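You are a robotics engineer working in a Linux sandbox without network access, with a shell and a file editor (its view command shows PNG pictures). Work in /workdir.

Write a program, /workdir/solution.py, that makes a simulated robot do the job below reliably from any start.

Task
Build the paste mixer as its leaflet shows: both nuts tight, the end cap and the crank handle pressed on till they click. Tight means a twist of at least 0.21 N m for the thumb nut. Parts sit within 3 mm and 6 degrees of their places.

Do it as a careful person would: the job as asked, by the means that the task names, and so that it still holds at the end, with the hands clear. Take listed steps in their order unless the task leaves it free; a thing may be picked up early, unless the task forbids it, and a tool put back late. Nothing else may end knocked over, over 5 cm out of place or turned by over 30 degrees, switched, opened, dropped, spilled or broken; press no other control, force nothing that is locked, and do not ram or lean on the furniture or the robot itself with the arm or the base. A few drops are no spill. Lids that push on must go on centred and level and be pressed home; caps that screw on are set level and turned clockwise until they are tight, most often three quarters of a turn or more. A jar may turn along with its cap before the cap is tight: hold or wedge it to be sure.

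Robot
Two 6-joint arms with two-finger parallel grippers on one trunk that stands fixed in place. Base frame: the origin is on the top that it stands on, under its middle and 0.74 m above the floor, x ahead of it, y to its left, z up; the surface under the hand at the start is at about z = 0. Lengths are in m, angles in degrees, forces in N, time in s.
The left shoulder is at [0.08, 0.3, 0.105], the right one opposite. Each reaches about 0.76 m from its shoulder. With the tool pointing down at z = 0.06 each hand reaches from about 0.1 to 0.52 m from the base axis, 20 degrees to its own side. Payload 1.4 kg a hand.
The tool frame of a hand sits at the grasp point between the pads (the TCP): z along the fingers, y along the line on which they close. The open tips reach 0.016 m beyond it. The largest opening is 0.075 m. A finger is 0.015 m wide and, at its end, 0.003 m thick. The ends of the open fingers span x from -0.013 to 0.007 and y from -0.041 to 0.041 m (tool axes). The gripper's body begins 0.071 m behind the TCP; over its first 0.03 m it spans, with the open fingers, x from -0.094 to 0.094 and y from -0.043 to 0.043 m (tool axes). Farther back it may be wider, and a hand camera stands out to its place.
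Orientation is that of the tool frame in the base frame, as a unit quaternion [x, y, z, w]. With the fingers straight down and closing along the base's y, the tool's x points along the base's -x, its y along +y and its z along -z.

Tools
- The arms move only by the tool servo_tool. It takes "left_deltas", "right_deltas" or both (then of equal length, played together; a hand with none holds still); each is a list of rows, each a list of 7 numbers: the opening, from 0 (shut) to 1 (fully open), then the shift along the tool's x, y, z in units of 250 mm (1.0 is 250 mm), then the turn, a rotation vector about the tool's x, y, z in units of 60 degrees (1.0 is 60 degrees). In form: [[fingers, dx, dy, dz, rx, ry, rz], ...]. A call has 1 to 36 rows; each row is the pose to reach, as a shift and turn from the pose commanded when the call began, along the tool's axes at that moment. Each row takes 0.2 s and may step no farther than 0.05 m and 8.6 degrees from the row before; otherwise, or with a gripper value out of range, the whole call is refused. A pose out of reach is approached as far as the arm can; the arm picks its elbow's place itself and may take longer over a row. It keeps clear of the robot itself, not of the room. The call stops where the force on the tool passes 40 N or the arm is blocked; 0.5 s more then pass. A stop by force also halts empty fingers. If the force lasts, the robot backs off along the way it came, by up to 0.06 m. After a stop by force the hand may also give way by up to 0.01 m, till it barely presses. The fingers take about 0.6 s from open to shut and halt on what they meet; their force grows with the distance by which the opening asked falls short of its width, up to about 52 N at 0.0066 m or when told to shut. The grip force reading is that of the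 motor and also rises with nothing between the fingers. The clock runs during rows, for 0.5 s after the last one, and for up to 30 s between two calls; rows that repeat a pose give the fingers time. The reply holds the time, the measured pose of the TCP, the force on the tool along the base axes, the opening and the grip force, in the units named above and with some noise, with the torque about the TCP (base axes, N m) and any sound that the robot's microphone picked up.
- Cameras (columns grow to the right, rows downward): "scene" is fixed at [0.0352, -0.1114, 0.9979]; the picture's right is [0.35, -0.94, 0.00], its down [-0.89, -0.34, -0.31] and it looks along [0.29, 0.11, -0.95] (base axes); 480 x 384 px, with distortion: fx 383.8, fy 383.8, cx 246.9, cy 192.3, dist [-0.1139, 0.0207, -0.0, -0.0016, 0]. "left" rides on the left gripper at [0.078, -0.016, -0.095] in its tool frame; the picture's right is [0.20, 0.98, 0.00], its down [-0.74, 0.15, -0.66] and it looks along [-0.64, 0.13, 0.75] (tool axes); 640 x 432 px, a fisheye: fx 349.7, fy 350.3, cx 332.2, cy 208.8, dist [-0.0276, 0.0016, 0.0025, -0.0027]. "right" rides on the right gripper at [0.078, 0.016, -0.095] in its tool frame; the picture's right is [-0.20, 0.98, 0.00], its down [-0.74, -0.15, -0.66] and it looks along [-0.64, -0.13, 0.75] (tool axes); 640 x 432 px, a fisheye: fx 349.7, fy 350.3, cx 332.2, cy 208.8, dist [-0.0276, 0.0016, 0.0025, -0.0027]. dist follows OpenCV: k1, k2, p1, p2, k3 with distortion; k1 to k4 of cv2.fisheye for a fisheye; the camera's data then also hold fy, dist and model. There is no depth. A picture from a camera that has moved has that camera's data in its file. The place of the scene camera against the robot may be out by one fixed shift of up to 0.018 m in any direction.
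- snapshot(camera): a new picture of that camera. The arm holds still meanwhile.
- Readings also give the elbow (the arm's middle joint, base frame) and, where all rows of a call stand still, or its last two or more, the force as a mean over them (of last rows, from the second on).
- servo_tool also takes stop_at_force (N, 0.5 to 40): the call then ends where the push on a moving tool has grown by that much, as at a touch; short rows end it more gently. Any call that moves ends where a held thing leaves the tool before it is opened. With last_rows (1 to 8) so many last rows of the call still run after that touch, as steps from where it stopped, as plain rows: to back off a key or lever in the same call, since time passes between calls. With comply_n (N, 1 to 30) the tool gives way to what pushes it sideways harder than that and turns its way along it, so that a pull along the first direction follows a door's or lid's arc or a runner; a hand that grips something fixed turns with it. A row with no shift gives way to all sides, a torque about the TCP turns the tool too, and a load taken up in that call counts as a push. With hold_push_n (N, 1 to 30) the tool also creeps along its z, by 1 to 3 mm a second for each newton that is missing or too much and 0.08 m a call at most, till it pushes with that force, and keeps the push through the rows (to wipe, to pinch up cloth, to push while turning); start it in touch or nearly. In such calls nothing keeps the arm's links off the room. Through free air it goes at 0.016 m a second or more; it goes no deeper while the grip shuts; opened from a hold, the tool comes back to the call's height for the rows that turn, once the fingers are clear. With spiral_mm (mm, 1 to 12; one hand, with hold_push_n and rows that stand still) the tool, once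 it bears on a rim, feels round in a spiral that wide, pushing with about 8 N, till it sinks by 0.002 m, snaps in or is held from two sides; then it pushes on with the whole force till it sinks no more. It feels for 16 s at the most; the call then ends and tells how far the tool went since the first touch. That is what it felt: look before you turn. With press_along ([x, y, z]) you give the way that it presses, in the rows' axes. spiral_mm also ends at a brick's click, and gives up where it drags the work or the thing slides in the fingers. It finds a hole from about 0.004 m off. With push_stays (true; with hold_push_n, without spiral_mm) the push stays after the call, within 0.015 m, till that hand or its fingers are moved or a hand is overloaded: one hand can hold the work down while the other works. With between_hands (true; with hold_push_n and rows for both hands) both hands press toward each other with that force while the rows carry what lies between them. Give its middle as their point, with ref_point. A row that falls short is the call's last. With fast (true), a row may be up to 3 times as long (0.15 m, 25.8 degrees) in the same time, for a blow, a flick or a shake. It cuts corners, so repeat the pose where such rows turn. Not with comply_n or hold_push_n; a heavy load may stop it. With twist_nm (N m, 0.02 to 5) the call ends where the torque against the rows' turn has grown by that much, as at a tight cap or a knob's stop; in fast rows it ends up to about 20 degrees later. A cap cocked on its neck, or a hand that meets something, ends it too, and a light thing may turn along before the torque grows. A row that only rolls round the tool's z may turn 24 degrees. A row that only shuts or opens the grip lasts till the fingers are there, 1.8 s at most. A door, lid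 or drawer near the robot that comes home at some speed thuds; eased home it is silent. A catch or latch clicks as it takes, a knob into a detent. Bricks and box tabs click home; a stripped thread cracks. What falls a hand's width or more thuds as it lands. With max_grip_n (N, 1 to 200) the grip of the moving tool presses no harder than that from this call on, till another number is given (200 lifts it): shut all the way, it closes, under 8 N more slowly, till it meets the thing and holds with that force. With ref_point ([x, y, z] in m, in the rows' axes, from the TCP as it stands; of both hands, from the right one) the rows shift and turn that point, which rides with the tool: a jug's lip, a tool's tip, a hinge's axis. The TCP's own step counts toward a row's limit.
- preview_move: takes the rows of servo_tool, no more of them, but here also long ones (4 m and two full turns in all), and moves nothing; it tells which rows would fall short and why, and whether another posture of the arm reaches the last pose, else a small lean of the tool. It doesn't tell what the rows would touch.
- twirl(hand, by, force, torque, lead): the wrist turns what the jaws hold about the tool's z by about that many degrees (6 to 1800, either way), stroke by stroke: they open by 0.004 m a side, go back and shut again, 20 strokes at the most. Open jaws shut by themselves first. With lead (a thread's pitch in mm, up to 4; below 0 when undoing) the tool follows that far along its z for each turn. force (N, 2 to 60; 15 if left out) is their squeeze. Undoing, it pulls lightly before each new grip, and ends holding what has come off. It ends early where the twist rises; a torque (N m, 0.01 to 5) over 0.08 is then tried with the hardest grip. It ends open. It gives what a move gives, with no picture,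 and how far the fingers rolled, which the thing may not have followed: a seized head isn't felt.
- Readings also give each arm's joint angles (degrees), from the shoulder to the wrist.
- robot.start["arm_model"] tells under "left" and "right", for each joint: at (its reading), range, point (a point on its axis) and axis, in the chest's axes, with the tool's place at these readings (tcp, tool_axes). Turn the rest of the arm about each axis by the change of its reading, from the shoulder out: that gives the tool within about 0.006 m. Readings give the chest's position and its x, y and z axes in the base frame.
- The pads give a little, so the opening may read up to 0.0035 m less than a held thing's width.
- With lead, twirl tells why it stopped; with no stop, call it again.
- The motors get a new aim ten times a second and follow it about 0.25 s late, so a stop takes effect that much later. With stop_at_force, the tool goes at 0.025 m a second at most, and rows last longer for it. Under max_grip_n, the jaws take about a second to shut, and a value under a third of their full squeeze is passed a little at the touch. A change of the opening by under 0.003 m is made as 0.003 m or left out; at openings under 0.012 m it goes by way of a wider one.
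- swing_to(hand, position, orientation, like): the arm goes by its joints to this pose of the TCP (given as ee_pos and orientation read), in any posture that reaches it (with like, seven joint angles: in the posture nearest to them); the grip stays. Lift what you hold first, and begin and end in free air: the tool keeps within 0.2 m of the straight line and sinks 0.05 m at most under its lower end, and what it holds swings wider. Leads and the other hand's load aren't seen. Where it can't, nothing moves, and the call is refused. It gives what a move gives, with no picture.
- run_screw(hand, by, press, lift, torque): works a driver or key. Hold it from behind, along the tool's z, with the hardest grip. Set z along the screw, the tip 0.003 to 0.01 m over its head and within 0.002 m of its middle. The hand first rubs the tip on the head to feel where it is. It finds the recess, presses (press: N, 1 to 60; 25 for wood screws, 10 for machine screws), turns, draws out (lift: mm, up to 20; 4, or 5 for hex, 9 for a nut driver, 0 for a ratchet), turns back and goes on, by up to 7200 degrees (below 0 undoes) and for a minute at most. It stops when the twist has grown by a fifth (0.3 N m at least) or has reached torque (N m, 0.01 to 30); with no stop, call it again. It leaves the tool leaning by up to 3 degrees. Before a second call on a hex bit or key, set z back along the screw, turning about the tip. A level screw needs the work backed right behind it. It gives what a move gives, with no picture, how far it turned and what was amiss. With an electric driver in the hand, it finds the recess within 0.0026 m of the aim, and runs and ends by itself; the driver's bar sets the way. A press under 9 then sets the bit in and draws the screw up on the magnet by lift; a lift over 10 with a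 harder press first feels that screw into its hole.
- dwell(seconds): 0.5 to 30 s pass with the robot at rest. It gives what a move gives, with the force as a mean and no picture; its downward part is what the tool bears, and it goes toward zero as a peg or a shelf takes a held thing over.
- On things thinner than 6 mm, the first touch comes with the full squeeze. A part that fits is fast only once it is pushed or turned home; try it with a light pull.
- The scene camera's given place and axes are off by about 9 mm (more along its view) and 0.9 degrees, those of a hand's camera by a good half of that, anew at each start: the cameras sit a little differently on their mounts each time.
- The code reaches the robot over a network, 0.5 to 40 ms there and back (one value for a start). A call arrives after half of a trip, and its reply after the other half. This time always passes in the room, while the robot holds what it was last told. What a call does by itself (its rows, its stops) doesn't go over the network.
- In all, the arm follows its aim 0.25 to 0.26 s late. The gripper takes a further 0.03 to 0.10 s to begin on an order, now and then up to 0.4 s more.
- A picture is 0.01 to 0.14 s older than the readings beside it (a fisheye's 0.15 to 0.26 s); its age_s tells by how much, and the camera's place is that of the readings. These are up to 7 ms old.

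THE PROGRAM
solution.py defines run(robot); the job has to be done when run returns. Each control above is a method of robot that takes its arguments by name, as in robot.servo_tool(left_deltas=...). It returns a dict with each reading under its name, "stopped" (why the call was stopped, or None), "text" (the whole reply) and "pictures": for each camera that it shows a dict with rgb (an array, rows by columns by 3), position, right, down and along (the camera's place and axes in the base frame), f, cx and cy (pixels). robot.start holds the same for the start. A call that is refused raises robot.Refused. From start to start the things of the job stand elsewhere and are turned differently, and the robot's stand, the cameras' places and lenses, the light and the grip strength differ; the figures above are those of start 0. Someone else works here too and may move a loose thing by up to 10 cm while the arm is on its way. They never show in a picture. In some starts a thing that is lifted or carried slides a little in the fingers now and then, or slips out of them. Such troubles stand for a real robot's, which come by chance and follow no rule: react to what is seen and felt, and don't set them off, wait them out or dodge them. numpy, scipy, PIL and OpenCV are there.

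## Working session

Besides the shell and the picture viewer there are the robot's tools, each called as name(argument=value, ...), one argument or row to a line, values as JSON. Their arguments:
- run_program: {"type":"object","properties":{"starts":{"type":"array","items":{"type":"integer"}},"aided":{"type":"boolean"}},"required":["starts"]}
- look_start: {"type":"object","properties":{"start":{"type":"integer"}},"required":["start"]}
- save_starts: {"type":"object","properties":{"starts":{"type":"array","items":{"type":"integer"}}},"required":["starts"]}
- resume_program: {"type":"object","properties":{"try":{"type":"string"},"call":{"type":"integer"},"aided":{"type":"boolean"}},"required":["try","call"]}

Start 0 reads:
t: 0.0
left_ee_pos: [0.3975, 0.2971, 0.1231]
left_orientation: [0.0, 1.0, -0.001, -0.01]
left_force: [-0.1, 0.1, -0.2]
left_moment: [-0.01, 0.02, 0.0]
left_grip_width: 0.075
left_grip_force: 0.0
left_joint angles: [0.4, 25.9, 0.0, 73.4, 82.0, 89.9, 0.4]
left_elbow: [0.1951, 0.2991, 0.3429]
right_ee_pos: [0.397, -0.2976, 0.1207]
right_orientation: [0.001, 1.0, 0.0, -0.016]
right_force: [-0.2, -0.2, -0.6]
right_moment: [0.0, 0.0, -0.01]
right_grip_width: 0.075
right_grip_force: 0.0
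right_joint angles: [0.3, 26.3, 0.0, 73.4, 82.1, 90.0, 0.4]
right_elbow: [0.1971, -0.299, 0.3421]
chest position: [0.0, 0.0001, 0.1048]
chest axes: [[1.0, 0.0, 0.0], [0.0, 1.0, 0.0], [0.0, 0.0, 1.0]]
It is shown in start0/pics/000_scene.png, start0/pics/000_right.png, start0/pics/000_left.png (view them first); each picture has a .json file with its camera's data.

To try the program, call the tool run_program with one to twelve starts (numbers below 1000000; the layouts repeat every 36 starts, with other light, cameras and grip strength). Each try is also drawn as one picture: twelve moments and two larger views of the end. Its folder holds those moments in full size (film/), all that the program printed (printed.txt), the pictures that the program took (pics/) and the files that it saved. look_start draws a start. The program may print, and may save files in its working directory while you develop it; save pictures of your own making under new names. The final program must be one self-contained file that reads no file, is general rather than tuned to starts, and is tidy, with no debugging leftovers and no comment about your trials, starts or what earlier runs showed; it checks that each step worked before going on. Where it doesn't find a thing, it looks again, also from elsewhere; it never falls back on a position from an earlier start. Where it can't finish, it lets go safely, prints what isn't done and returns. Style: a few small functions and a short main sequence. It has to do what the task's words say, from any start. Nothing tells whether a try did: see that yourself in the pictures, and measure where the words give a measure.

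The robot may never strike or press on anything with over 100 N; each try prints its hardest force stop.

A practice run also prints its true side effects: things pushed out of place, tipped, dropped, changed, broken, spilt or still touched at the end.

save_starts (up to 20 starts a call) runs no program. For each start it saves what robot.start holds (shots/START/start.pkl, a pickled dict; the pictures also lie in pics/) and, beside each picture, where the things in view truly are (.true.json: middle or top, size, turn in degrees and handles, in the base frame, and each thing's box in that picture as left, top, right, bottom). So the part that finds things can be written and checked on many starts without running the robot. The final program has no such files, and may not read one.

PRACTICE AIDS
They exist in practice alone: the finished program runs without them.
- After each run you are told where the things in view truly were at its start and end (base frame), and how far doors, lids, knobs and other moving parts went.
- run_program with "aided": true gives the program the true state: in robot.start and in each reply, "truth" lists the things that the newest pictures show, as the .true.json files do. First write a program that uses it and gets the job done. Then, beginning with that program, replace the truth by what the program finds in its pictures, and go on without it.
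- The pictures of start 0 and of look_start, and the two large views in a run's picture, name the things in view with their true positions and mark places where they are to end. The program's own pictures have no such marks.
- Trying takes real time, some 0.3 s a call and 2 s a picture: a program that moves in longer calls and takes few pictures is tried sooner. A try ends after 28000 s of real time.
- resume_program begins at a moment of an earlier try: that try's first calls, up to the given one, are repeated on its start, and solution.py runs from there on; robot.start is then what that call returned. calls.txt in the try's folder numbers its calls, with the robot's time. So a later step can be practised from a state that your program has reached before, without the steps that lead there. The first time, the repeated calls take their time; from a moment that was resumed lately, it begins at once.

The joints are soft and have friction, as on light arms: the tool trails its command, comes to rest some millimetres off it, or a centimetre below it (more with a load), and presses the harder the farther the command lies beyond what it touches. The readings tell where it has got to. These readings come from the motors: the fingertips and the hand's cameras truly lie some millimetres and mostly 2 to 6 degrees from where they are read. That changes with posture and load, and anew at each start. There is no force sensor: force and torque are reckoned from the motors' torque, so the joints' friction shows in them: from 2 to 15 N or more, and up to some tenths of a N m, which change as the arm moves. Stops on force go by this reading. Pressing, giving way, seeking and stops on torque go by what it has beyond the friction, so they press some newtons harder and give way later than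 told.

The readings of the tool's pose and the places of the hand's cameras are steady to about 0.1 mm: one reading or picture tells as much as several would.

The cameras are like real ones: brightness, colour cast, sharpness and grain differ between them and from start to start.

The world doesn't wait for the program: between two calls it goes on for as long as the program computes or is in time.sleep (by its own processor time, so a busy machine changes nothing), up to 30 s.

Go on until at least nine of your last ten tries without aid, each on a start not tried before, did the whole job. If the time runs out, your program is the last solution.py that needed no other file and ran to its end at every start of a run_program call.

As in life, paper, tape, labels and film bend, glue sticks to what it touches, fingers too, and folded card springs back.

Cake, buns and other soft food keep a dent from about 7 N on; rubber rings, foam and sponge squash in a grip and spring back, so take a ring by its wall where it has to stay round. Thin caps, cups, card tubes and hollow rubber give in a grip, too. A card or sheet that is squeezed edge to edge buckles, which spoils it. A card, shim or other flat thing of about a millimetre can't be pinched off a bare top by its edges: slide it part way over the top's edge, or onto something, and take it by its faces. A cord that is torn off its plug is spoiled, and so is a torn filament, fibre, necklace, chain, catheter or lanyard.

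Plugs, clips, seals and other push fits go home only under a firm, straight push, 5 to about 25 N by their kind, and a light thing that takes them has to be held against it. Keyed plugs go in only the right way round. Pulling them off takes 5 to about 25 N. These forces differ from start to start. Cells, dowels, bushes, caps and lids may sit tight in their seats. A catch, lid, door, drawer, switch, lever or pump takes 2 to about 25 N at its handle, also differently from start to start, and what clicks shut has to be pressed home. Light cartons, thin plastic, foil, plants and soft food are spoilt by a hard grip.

```bash
cd /workdir; ls -laR . | head -50; cat start0/pics/*.json; nproc; python3 -c "import sys; print(sys.version)"; pip list 2>/dev/null | head -50
```

```text
.:
total 16
drwxr-xr-x  4 agent agent 4096 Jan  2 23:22 .
drwxr-xr-x 22 root  root  4096 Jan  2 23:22 ..
drwxr-xr-x  2 agent agent 4096 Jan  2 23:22 pics
drwxr-xr-x  3 agent agent 4096 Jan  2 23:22 start0

./pics:
total 8
drwxr-xr-x 2 agent agent 4096 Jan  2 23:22 .
drwxr-xr-x 4 agent agent 4096 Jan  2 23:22 ..

./start0:
total 12
drwxr-xr-x 3 agent agent 4096 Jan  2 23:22 .
drwxr-xr-x 4 agent agent 4096 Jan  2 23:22 ..
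drwxr-xr-x 2 agent agent 4096 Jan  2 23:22 pics

./start0/pics:
total 920
drwxr-xr-x 2 agent agent   4096 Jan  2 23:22 .
drwxr-xr-x 3 agent agent   4096 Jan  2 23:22 ..
-rw-r--r-- 1 agent agent    275 Jan  1  1970 000_left.json
-rw-r--r-- 1 agent agent 323221 Jan  1  1970 000_left.png
-rw-r--r-- 1 agent agent    277 Jan  1  1970 000_right.json
-rw-r--r-- 1 agent agent 320675 Jan  1  1970 000_right.png
-rw-r--r-- 1 agent agent    274 Jan  1  1970 000_scene.json
-rw-r--r-- 1 agent agent 273879 Jan  1  1970 000_scene.png
{"position": [0.3207, 0.2807, 0.2199], "right": [-0.2043, 0.9789, 0.0025], "down": [0.7529, 0.1555, 0.6395], "along": [0.6257, 0.1326, -0.7687], "f": 349.7, "cx": 332.2, "cy": 208.8, "fy": 350.3, "dist": [-0.0276, 0.0016, 0.0025, -0.0027], "model": "fisheye", "age_s": 0.234}{"position": [0.3223, -0.2814, 0.2187], "right": [0.2033, 0.9791, -0.0058], "down": [0.7589, -0.1539, 0.6328], "along": [0.6186, -0.133, -0.7743], "f": 349.7, "cx": 332.2, "cy": 208.8, "fy": 350.3, "dist": [-0.0276, 0.0016, 0.0025, -0.0027], "model": "fisheye", "age_s": 0.189}{"position": [0.0352, -0.1114, 0.9979], "right": [0.3528, -0.9357, 0.0], "down": [-0.89, -0.3356, -0.3087], "along": [0.2889, 0.1089, -0.9512], "f": 383.8, "cx": 246.9, "cy": 192.3, "fy": 383.8, "dist": [-0.1139, 0.0207, -0.0, -0.0016, 0], "model": "radial", "age_s": 0.101}2
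3.13.15 (main, Aug  5 2026, 12:25:43) [GCC 15.3.0]
```

View /workdir/start0/pics/000_scene.png

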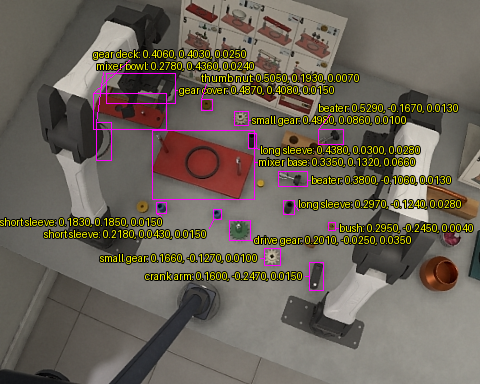

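View /workdir/start0/pics/000_right.png

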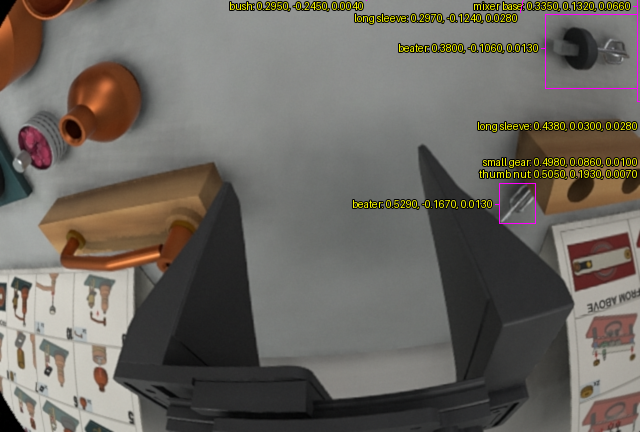

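View /workdir/start0/pics/000_left.png

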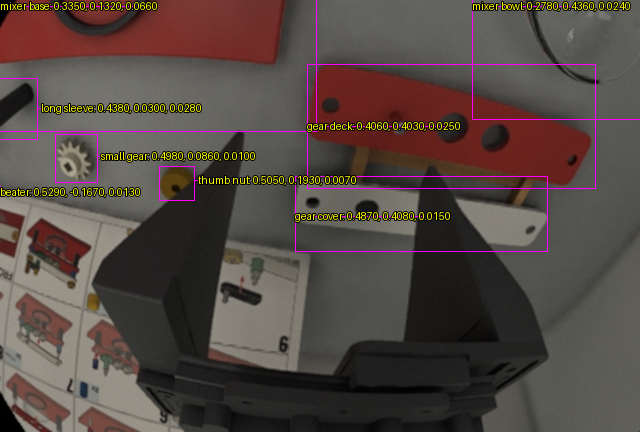

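save_starts(
  starts=[0,1,2,3,4,5,6,7,8,9,10,11,12,13,14,15,16,17],
)

```text
shots/0: start.pkl, pics/000_scene.true.json, pics/000_right.true.json, pics/000_left.true.json
shots/1: start.pkl, pics/000_scene.true.json, pics/000_right.true.json, pics/000_left.true.json
shots/2: start.pkl, pics/000_scene.true.json, pics/000_right.true.json, pics/000_left.true.json
shots/3: start.pkl, pics/000_scene.true.json, pics/000_right.true.json, pics/000_left.true.json
shots/4: start.pkl, pics/000_scene.true.json, pics/000_right.true.json, pics/000_left.true.json
shots/5: start.pkl, pics/000_scene.true.json, pics/000_right.true.json, pics/000_left.true.json
shots/6: start.pkl, pics/000_scene.true.json, pics/000_right.true.json, pics/000_left.true.json
shots/7: start.pkl, pics/000_scene.true.json, pics/000_right.true.json, pics/000_left.true.json
shots/8: start.pkl, pics/000_scene.true.json, pics/000_right.true.json, pics/000_left.true.json
shots/9: start.pkl, pics/000_scene.true.json, pics/000_right.true.json, pics/000_left.true.json
shots/10: start.pkl, pics/000_scene.true.json, pics/000_right.true.json, pics/000_left.true.json
shots/11: start.pkl, pics/000_scene.true.json, pics/000_right.true.json, pics/000_left.true.json
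shots/12: start.pkl, pics/000_scene.true.json, pics/000_right.true.json, pics/000_left.true.json
shots/13: start.pkl, pics/000_scene.true.json, pics/000_right.true.json, pics/000_left.true.json
shots/14: start.pkl, pics/000_scene.true.json, pics/000_right.true.json, pics/000_left.true.json
shots/15: start.pkl, pics/000_scene.true.json, pics/000_right.true.json, pics/000_left.true.json
shots/16: start.pkl, pics/000_scene.true.json, pics/000_right.true.json, pics/000_left.true.json
shots/17: start.pkl, pics/000_scene.true.json, pics/000_right.true.json, pics/000_left.true.json
```

```bash
cd /workdir; ls -R shots | head -30; cat shots/0/pics/*scene.true.json
```

```text
shots:
0
1
10
11
12
13
14
15
16
17
2
3
4
5
6
7
8
9

shots/0:
pics
start.pkl

shots/0/pics:
000_left.json
000_left.png
000_left.true.json
000_right.json
000_right.png
{"time_s": 0.0, "things": [{"name": "mixer base", "centre": [0.335, 0.132, 0.066], "size": [0.25, 0.128, 0.131], "yaw": -88.0, "tilt": 0, "foot_top_z": [0.0, 0.131], "box": [152, 130, 254, 199]}, {"name": "mixer bowl", "centre": [0.278, 0.436, 0.024], "size": [0.114, 0.112, 0.048], "yaw": 8.0, "tilt": 0, "foot_top_z": [0.0, 0.048], "box": [96, 122, 111, 160]}, {"name": "gear deck", "centre": [0.406, 0.403, 0.025], "size": [0.234, 0.054, 0.026], "yaw": -86.0, "tilt": 0, "foot_top_z": [0.012, 0.038], "box": [93, 93, 166, 129]}, {"name": "gear cover", "centre": [0.487, 0.408, 0.015], "size": [0.234, 0.044, 0.005], "yaw": -86.0, "tilt": 0, "foot_top_z": [0.012, 0.017], "box": [106, 73, 175, 103]}, {"name": "long sleeve", "centre": [0.297, -0.124, 0.028], "size": [0.02, 0.02, 0.056], "yaw": 178.0, "tilt": 0, "foot_top_z": [0.0, 0.056], "box": [283, 200, 294, 214]}, {"name": "short sleeve", "centre": [0.183, 0.185, 0.015], "size": [0.02, 0.02, 0.03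], "yaw": 25.0, "tilt": 0, "foot_top_z": [0.0, 0.03], "box": [156, 202, 166, 213]}, {"name": "beater", "centre": [0.38, -0.106, 0.013], "size": [0.03, 0.03, 0.08], "yaw": -2.0, "tilt": 83, "foot_top_z": [-0.006, 0.033], "box": [278, 171, 307, 186]}, {"name": "small gear", "centre": [0.498, 0.086, 0.01], "size": [0.041, 0.041, 0.019], "yaw": -151.0, "tilt": 0, "foot_top_z": [0.0, 0.019], "box": [234, 111, 248, 125]}, {"name": "long sleeve", "centre": [0.438, 0.03, 0.028], "size": [0.02, 0.02, 0.056], "yaw": 55.0, "tilt": 0, "foot_top_z": [0.0, 0.056], "box": [248, 133, 256, 148]}, {"name": "short sleeve", "centre": [0.218, 0.043, 0.015], "size": [0.02, 0.02, 0.03], "yaw": 65.0, "tilt": 0, "foot_top_z": [0.0, 0.03], "box": [213, 209, 221, 219]}, {"name": "beater", "centre": [0.529, -0.167, 0.013], "size": [0.03, 0.03, 0.08], "yaw": 48.0, "tilt": 83, "foot_top_z": [-0.006, 0.033], "box": [318, 129, 343, 144]}, {"name": "small gear", "centre": [0.166, -0.127, 0.01], "size": [0.041, 0.041, 0.019], "yaw": -129.0, "tilt": 0, "foot_top_z": [0.0, 0.019], "box": [264, 248, 280, 265]}, {"name": "bush", "centre": [0.295, -0.245, 0.004], "size": [0.018, 0.018, 0.008], "yaw": -142.0, "tilt": 0, "foot_top_z": [0.0, 0.008], "box": [328, 222, 335, 230]}, {"name": "drive gear", "centre": [0.201, -0.025, 0.035], "size": [0.053, 0.053, 0.069], "yaw": -39.0, "tilt": 0, "foot_top_z": [0.0, 0.069], "box": [229, 220, 250, 240]}, {"name": "crank arm", "centre": [0.16, -0.247, 0.015], "size": [0.066, 0.022, 0.03], "yaw": -177.0, "tilt": 0, "foot_top_z": [0.0, 0.03], "box": [309, 262, 323, 290]}, {"name": "thumb nut", "centre": [0.505, 0.193, 0.007], "size": [0.03, 0.03, 0.014], "yaw": -31.0, "tilt": 0, "foot_top_z": [0.0, 0.014], "box": [201, 99, 212, 110]}]}
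```

save_starts(
  starts=[18,19,20,21,22,23],
)

```text
shots/18: start.pkl, pics/000_scene.true.json, pics/000_right.true.json, pics/000_left.true.json
shots/19: start.pkl, pics/000_scene.true.json, pics/000_right.true.json, pics/000_left.true.json
shots/20: start.pkl, pics/000_scene.true.json, pics/000_right.true.json, pics/000_left.true.json
shots/21: start.pkl, pics/000_scene.true.json, pics/000_right.true.json, pics/000_left.true.json
shots/22: start.pkl, pics/000_scene.true.json, pics/000_right.true.json, pics/000_left.true.json
shots/23: start.pkl, pics/000_scene.true.json, pics/000_right.true.json, pics/000_left.true.json
```

```bash
cd /workdir; cat > /tmp/a.py <<'E'
import pickle, json, numpy as np, collections
s=pickle.load(open('shots/0/start.pkl','rb'))
for k,v in s.items():
    if k=='pictures':
        for c,p in v.items(): print(c,{a:(b if a!='rgb' else b.shape) for a,b in p.items()})
    else: print(k,v)
import glob
for i in range(18):
    th={}
    for c in ['scene','left','right']:
        for t in json.load(open(f'shots/{i}/pics/000_{c}.true.json'))['things']:
            th[(t['name'],tuple(t['centre']))]=t
    print(i,sorted(collections.Counter(k[0] for k in th).items()))
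E
python3 /tmp/a.py; python3 -c "
import cv2,scipy,numpy,PIL;print(cv2.__version__,scipy.__version__,numpy.__version__)"; free -g; python3 -c "import torch"; python3 -c "import matplotlib"; which gcc g++ cc
```

```text
stopped None
text t: 0.0
left_ee_pos: [0.3975, 0.2971, 0.1231]
left_orientation: [0.0, 1.0, -0.001, -0.01]
left_force: [-0.1, 0.1, -0.2]
left_moment: [-0.01, 0.02, 0.0]
left_grip_width: 0.075
left_grip_force: 0.0
left_joint angles: [0.4, 25.9, 0.0, 73.4, 82.0, 89.9, 0.4]
left_elbow: [0.1951, 0.2991, 0.3429]
right_ee_pos: [0.397, -0.2976, 0.1207]
right_orientation: [0.001, 1.0, 0.0, -0.016]
right_force: [-0.2, -0.2, -0.6]
right_moment: [0.0, 0.0, -0.01]
right_grip_width: 0.075
right_grip_force: 0.0
right_joint angles: [0.3, 26.3, 0.0, 73.4, 82.1, 90.0, 0.4]
right_elbow: [0.1971, -0.299, 0.3421]
chest position: [0.0, 0.0001, 0.1048]
chest axes: [[1.0, 0.0, 0.0], [0.0, 1.0, 0.0], [0.0, 0.0, 1.0]]
t 0.0
left_ee_pos [0.3975, 0.2971, 0.1231]
left_orientation [0.0, 1.0, -0.001, -0.01]
left_force [-0.1, 0.1, -0.2]
left_moment [-0.01, 0.02, 0.0]
left_grip_width 0.075
left_grip_force 0.0
left_joint angles [0.4, 25.9, 0.0, 73.4, 82.0, 89.9, 0.4]
left_elbow [0.1951, 0.2991, 0.3429]
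right_ee_pos [0.397, -0.2976, 0.1207]
right_orientation [0.001, 1.0, 0.0, -0.016]
right_force [-0.2, -0.2, -0.6]
right_moment [0.0, 0.0, -0.01]
right_grip_width 0.075
right_grip_force 0.0
right_joint angles [0.3, 26.3, 0.0, 73.4, 82.1, 90.0, 0.4]
right_elbow [0.1971, -0.299, 0.3421]
chest position [0.0, 0.0001, 0.1048]
chest axes [[1.0, 0.0, 0.0], [0.0, 1.0, 0.0], [0.0, 0.0, 1.0]]
scene {'position': array([ 0.0352, -0.1114,  0.9979]), 'right': array([ 0.3528, -0.9357,  0.    ]), 'down': array([-0.89  , -0.3356, -0.3087]), 'along': array([ 0.2889,  0.1089, -0.9512]), 'f': 383.8, 'cx': 246.9, 'cy': 192.3, 'fy': 383.8, 'dist': array([-0.1139,  0.0207, -0.    , -0.0016,  0.    ]), 'model': 'radial', 'age_s': 0.101, 'rgb': (384, 480, 3)}
right {'position': array([ 0.3223, -0.2814,  0.2187]), 'right': array([ 0.2033,  0.9791, -0.0058]), 'down': array([ 0.7589, -0.1539,  0.6328]), 'along': array([ 0.6186, -0.133 , -0.7743]), 'f': 349.7, 'cx': 332.2, 'cy': 208.8, 'fy': 350.3, 'dist': array([-0.0276,  0.0016,  0.0025, -0.0027]), 'model': 'fisheye', 'age_s': 0.189, 'rgb': (432, 640, 3)}
left {'position': array([0.3207, 0.2807, 0.2199]), 'right': array([-0.2043,  0.9789,  0.0025]), 'down': array([0.7529, 0.1555, 0.6395]), 'along': array([ 0.6257,  0.1326, -0.7687]), 'f': 349.7, 'cx': 332.2, 'cy': 208.8, 'fy': 350.3, 'dist': array([-0.0276,  0.0016,  0.0025, -0.0027]), 'model': 'fisheye', 'age_s': 0.234, 'rgb': (432, 640, 3)}
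arm_model {'left': {'at': [0.38, 25.87, 0.0, 73.4, 81.95, 89.87, 0.37], 'range': [[-148.0, 173.0], [-88.0, 118.0], [0.0, 0.0], [2.0, 175.0], [-88.0, 88.0], [2.0, 178.0], [-118.0, 118.0]], 'point': [[0.06, 0.3, -0.0409], [0.08, 0.2998, 0.0], [0.08, 0.2998, 0.0], [0.1952, 0.2991, 0.2376], [0.4466, 0.2974, 0.2573], [0.4846, 0.2972, 0.1825], [0.4443, 0.2974, 0.1481]], 'axis': [[0.0, 0.0, -1.0], [0.0067, 1.0, 0.0], [0.0, 0.0, 0.0], [0.0067, 1.0, 0.0], [0.0067, 1.0, 0.0], [0.9998, -0.0067, -0.0213], [0.0213, 0.0021, 0.9998]], 'slides': [False, False, False, False, False, False, False], 'tcp': [0.3975, 0.2971, 0.018], 'tool_axes': [[-0.9998, 0.0003, 0.0213], [0.0003, 1.0, -0.0021], [-0.0213, -0.0021, -0.9998]]}, 'right': {'at': [0.31, 26.32, 0.0, 73.36, 82.06, 89.96, 0.44], 'range': [[-148.0, 173.0], [-88.0, 118.0], [0.0, 0.0], [2.0, 175.0], [-88.0, 88.0], [2.0, 178.0], [-118.0, 118.0]], 'point': [[0.06, -0.3, -0.0409], [0.08, -0.2999, 0.0], [0.08, -0.2999, 0.0], [0.1971, -0.2992, 0.2367], [0.4487, -0.2979, 0.2546], [0.4859, -0.2977, 0.1794], [0.4453, -0.2979, 0.1453]], 'axis': [[0.0, 0.0, 1.0], [-0.0054, 1.0, 0.0], [0.0, 0.0, 0.0], [-0.0054, 1.0, 0.0], [-0.0054, 1.0, 0.0], [-0.9995, -0.0054, 0.0306], [-0.0306, 0.0006, -0.9995]], 'slides': [False, False, False, False, False, False, False], 'tcp': [0.3973, -0.2977, 0.0157], 'tool_axes': [[-0.9995, 0.0022, 0.0306], [0.0023, 1.0, 0.0005], [-0.0306, 0.0006, -0.9995]]}}
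0 [('beater', 2), ('bush', 1), ('crank arm', 1), ('drive gear', 1), ('gear cover', 1), ('gear deck', 1), ('long sleeve', 2), ('mixer base', 1), ('mixer bowl', 1), ('short sleeve', 2), ('small gear', 2), ('thumb nut', 1)]
1 [('beater', 2), ('bush', 1), ('crank arm', 1), ('drive gear', 1), ('gear cover', 1), ('gear deck', 1), ('long sleeve', 2), ('mixer base', 1), ('mixer bowl', 1), ('short sleeve', 2), ('small gear', 2), ('thumb nut', 1)]
2 [('beater', 2), ('bush', 1), ('crank arm', 1), ('drive gear', 1), ('gear cover', 1), ('gear deck', 1), ('long sleeve', 2), ('mixer base', 1), ('mixer bowl', 1), ('short sleeve', 2), ('small gear', 2), ('thumb nut', 1)]
3 [('beater', 2), ('bush', 1), ('crank arm', 1), ('drive gear', 1), ('gear cover', 1), ('gear deck', 1), ('long sleeve', 2), ('mixer base', 1), ('mixer bowl', 1), ('short sleeve', 2), ('small gear', 2), ('thumb nut', 1)]
4 [('beater', 2), ('bush', 1), ('crank arm', 1), ('crank handle', 1), ('drive gear', 1), ('gear cover', 1), ('gear deck', 1), ('long sleeve', 2), ('mixer base', 1), ('mixer bowl', 1), ('short sleeve', 1), ('small gear', 1), ('thumb nut', 2)]
5 [('beater', 2), ('bush', 1), ('crank arm', 1), ('drive gear', 1), ('gear cover', 1), ('gear deck', 1), ('long sleeve', 2), ('mixer base', 1), ('mixer bowl', 1), ('short sleeve', 2), ('small gear', 2), ('thumb nut', 1)]
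6 [('beater', 2), ('crank arm', 1), ('drive gear', 1), ('gear cover', 1), ('gear deck', 1), ('long sleeve', 2), ('mixer base', 1), ('mixer bowl', 1), ('short sleeve', 2), ('small gear', 2), ('thumb nut', 2)]
7 [('beater', 2), ('bush', 1), ('crank arm', 1), ('drive gear', 1), ('gear cover', 1), ('gear deck', 1), ('long sleeve', 2), ('mixer base', 1), ('mixer bowl', 1), ('short sleeve', 2), ('small gear', 2), ('thumb nut', 1)]
8 [('beater', 2), ('bush', 1), ('crank arm', 1), ('drive gear', 1), ('gear cover', 1), ('gear deck', 1), ('long sleeve', 2), ('mixer base', 1), ('mixer bowl', 1), ('short sleeve', 2), ('small gear', 2), ('thumb nut', 1)]
9 [('beater', 2), ('bush', 1), ('crank arm', 1), ('drive gear', 1), ('gear cover', 1), ('gear deck', 1), ('long sleeve', 2), ('mixer base', 1), ('mixer bowl', 1), ('short sleeve', 2), ('small gear', 2), ('thumb nut', 1)]
10 [('beater', 2), ('bush', 1), ('crank arm', 1), ('drive gear', 1), ('gear cover', 1), ('gear deck', 1), ('long sleeve', 2), ('mixer base', 1), ('mixer bowl', 1), ('short sleeve', 1), ('small gear', 2), ('thumb nut', 2)]
11 [('beater', 2), ('bush', 1), ('crank arm', 1), ('drive gear', 1), ('gear cover', 1), ('gear deck', 1), ('long sleeve', 2), ('mixer base', 1), ('mixer bowl', 1), ('short sleeve', 2), ('small gear', 2), ('thumb nut', 1)]
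12 [('beater', 2), ('crank arm', 1), ('drive gear', 1), ('end cap', 1), ('gear cover', 1), ('gear deck', 1), ('long sleeve', 2), ('mixer base', 1), ('mixer bowl', 1), ('short sleeve', 2), ('small gear', 2), ('thumb nut', 1)]
13 [('beater', 2), ('bush', 1), ('crank arm', 1), ('drive gear', 1), ('gear cover', 1), ('gear deck', 1), ('long sleeve', 2), ('mixer base', 1), ('mixer bowl', 1), ('short sleeve', 2), ('small gear', 2), ('thumb nut', 1)]
14 [('beater', 2), ('bush', 1), ('crank arm', 1), ('drive gear', 1), ('gear cover', 1), ('gear deck', 1), ('long sleeve', 2), ('mixer base', 1), ('mixer bowl', 1), ('short sleeve', 2), ('small gear', 1), ('thumb nut', 2)]
15 [('beater', 2), ('bush', 1), ('crank arm', 1), ('drive gear', 1), ('gear cover', 1), ('gear deck', 1), ('long sleeve', 2), ('mixer base', 1), ('mixer bowl', 1), ('short sleeve', 2), ('small gear', 2), ('thumb nut', 1)]
16 [('beater', 2), ('bush', 1), ('crank arm', 1), ('drive gear', 1), ('gear cover', 1), ('gear deck', 1), ('long sleeve', 2), ('mixer base', 1), ('mixer bowl', 1), ('short sleeve', 2), ('small gear', 2), ('thumb nut', 1)]
17 [('beater', 2), ('crank arm', 1), ('drive gear', 1), ('gear cover', 1), ('gear deck', 1), ('long sleeve', 2), ('mixer base', 1), ('mixer bowl', 1), ('short sleeve', 2), ('small gear', 2), ('thumb nut', 2)]
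4.12.0 1.16.1 2.3.5
               total        used        free      shared  buff/cache   available
Mem:               3           0           3           0           0           3
Swap:              0           0           0Traceback (most recent call last):
  File "<string>", line 1, in <module>
    import torch
ModuleNotFoundError: No module named 'torch'
Traceback (most recent call last):
  File "<string>", line 1, in <module>
    import matplotlib
ModuleNotFoundError: No module named 'matplotlib'
which: no gcc in (/usr/local/sbin:/usr/local/bin:/usr/sbin:/usr/bin:/sbin:/bin)
which: no g++ in (/usr/local/sbin:/usr/local/bin:/usr/sbin:/usr/bin:/sbin:/bin)
which: no cc in (/usr/local/sbin:/usr/local/bin:/usr/sbin:/usr/bin:/sbin:/bin)
```

```bash
cd /workdir; mkdir -p dev view; cat > /tmp/a.py <<'E'
import cv2, numpy as np
for k in range(2):
    ims=[cv2.resize(cv2.imread(f'shots/{i}/pics/000_scene.png'),None,fx=1.4,fy=1.4,interpolation=cv2.INTER_CUBIC) for i in range(6*k,6*k+6)]
    cv2.imwrite(f'view/m{k}.png',np.vstack([np.hstack(ims[:3]),np.hstack(ims[3:])]))
cv2.imwrite('view/s0.png',cv2.resize(cv2.imread(f'shots/0/pics/000_scene.png'),None,fx=3.2,fy=3.2,interpolation=cv2.INTER_CUBIC))
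E
python3 /tmp/a.py
```

```text
(no output)
```

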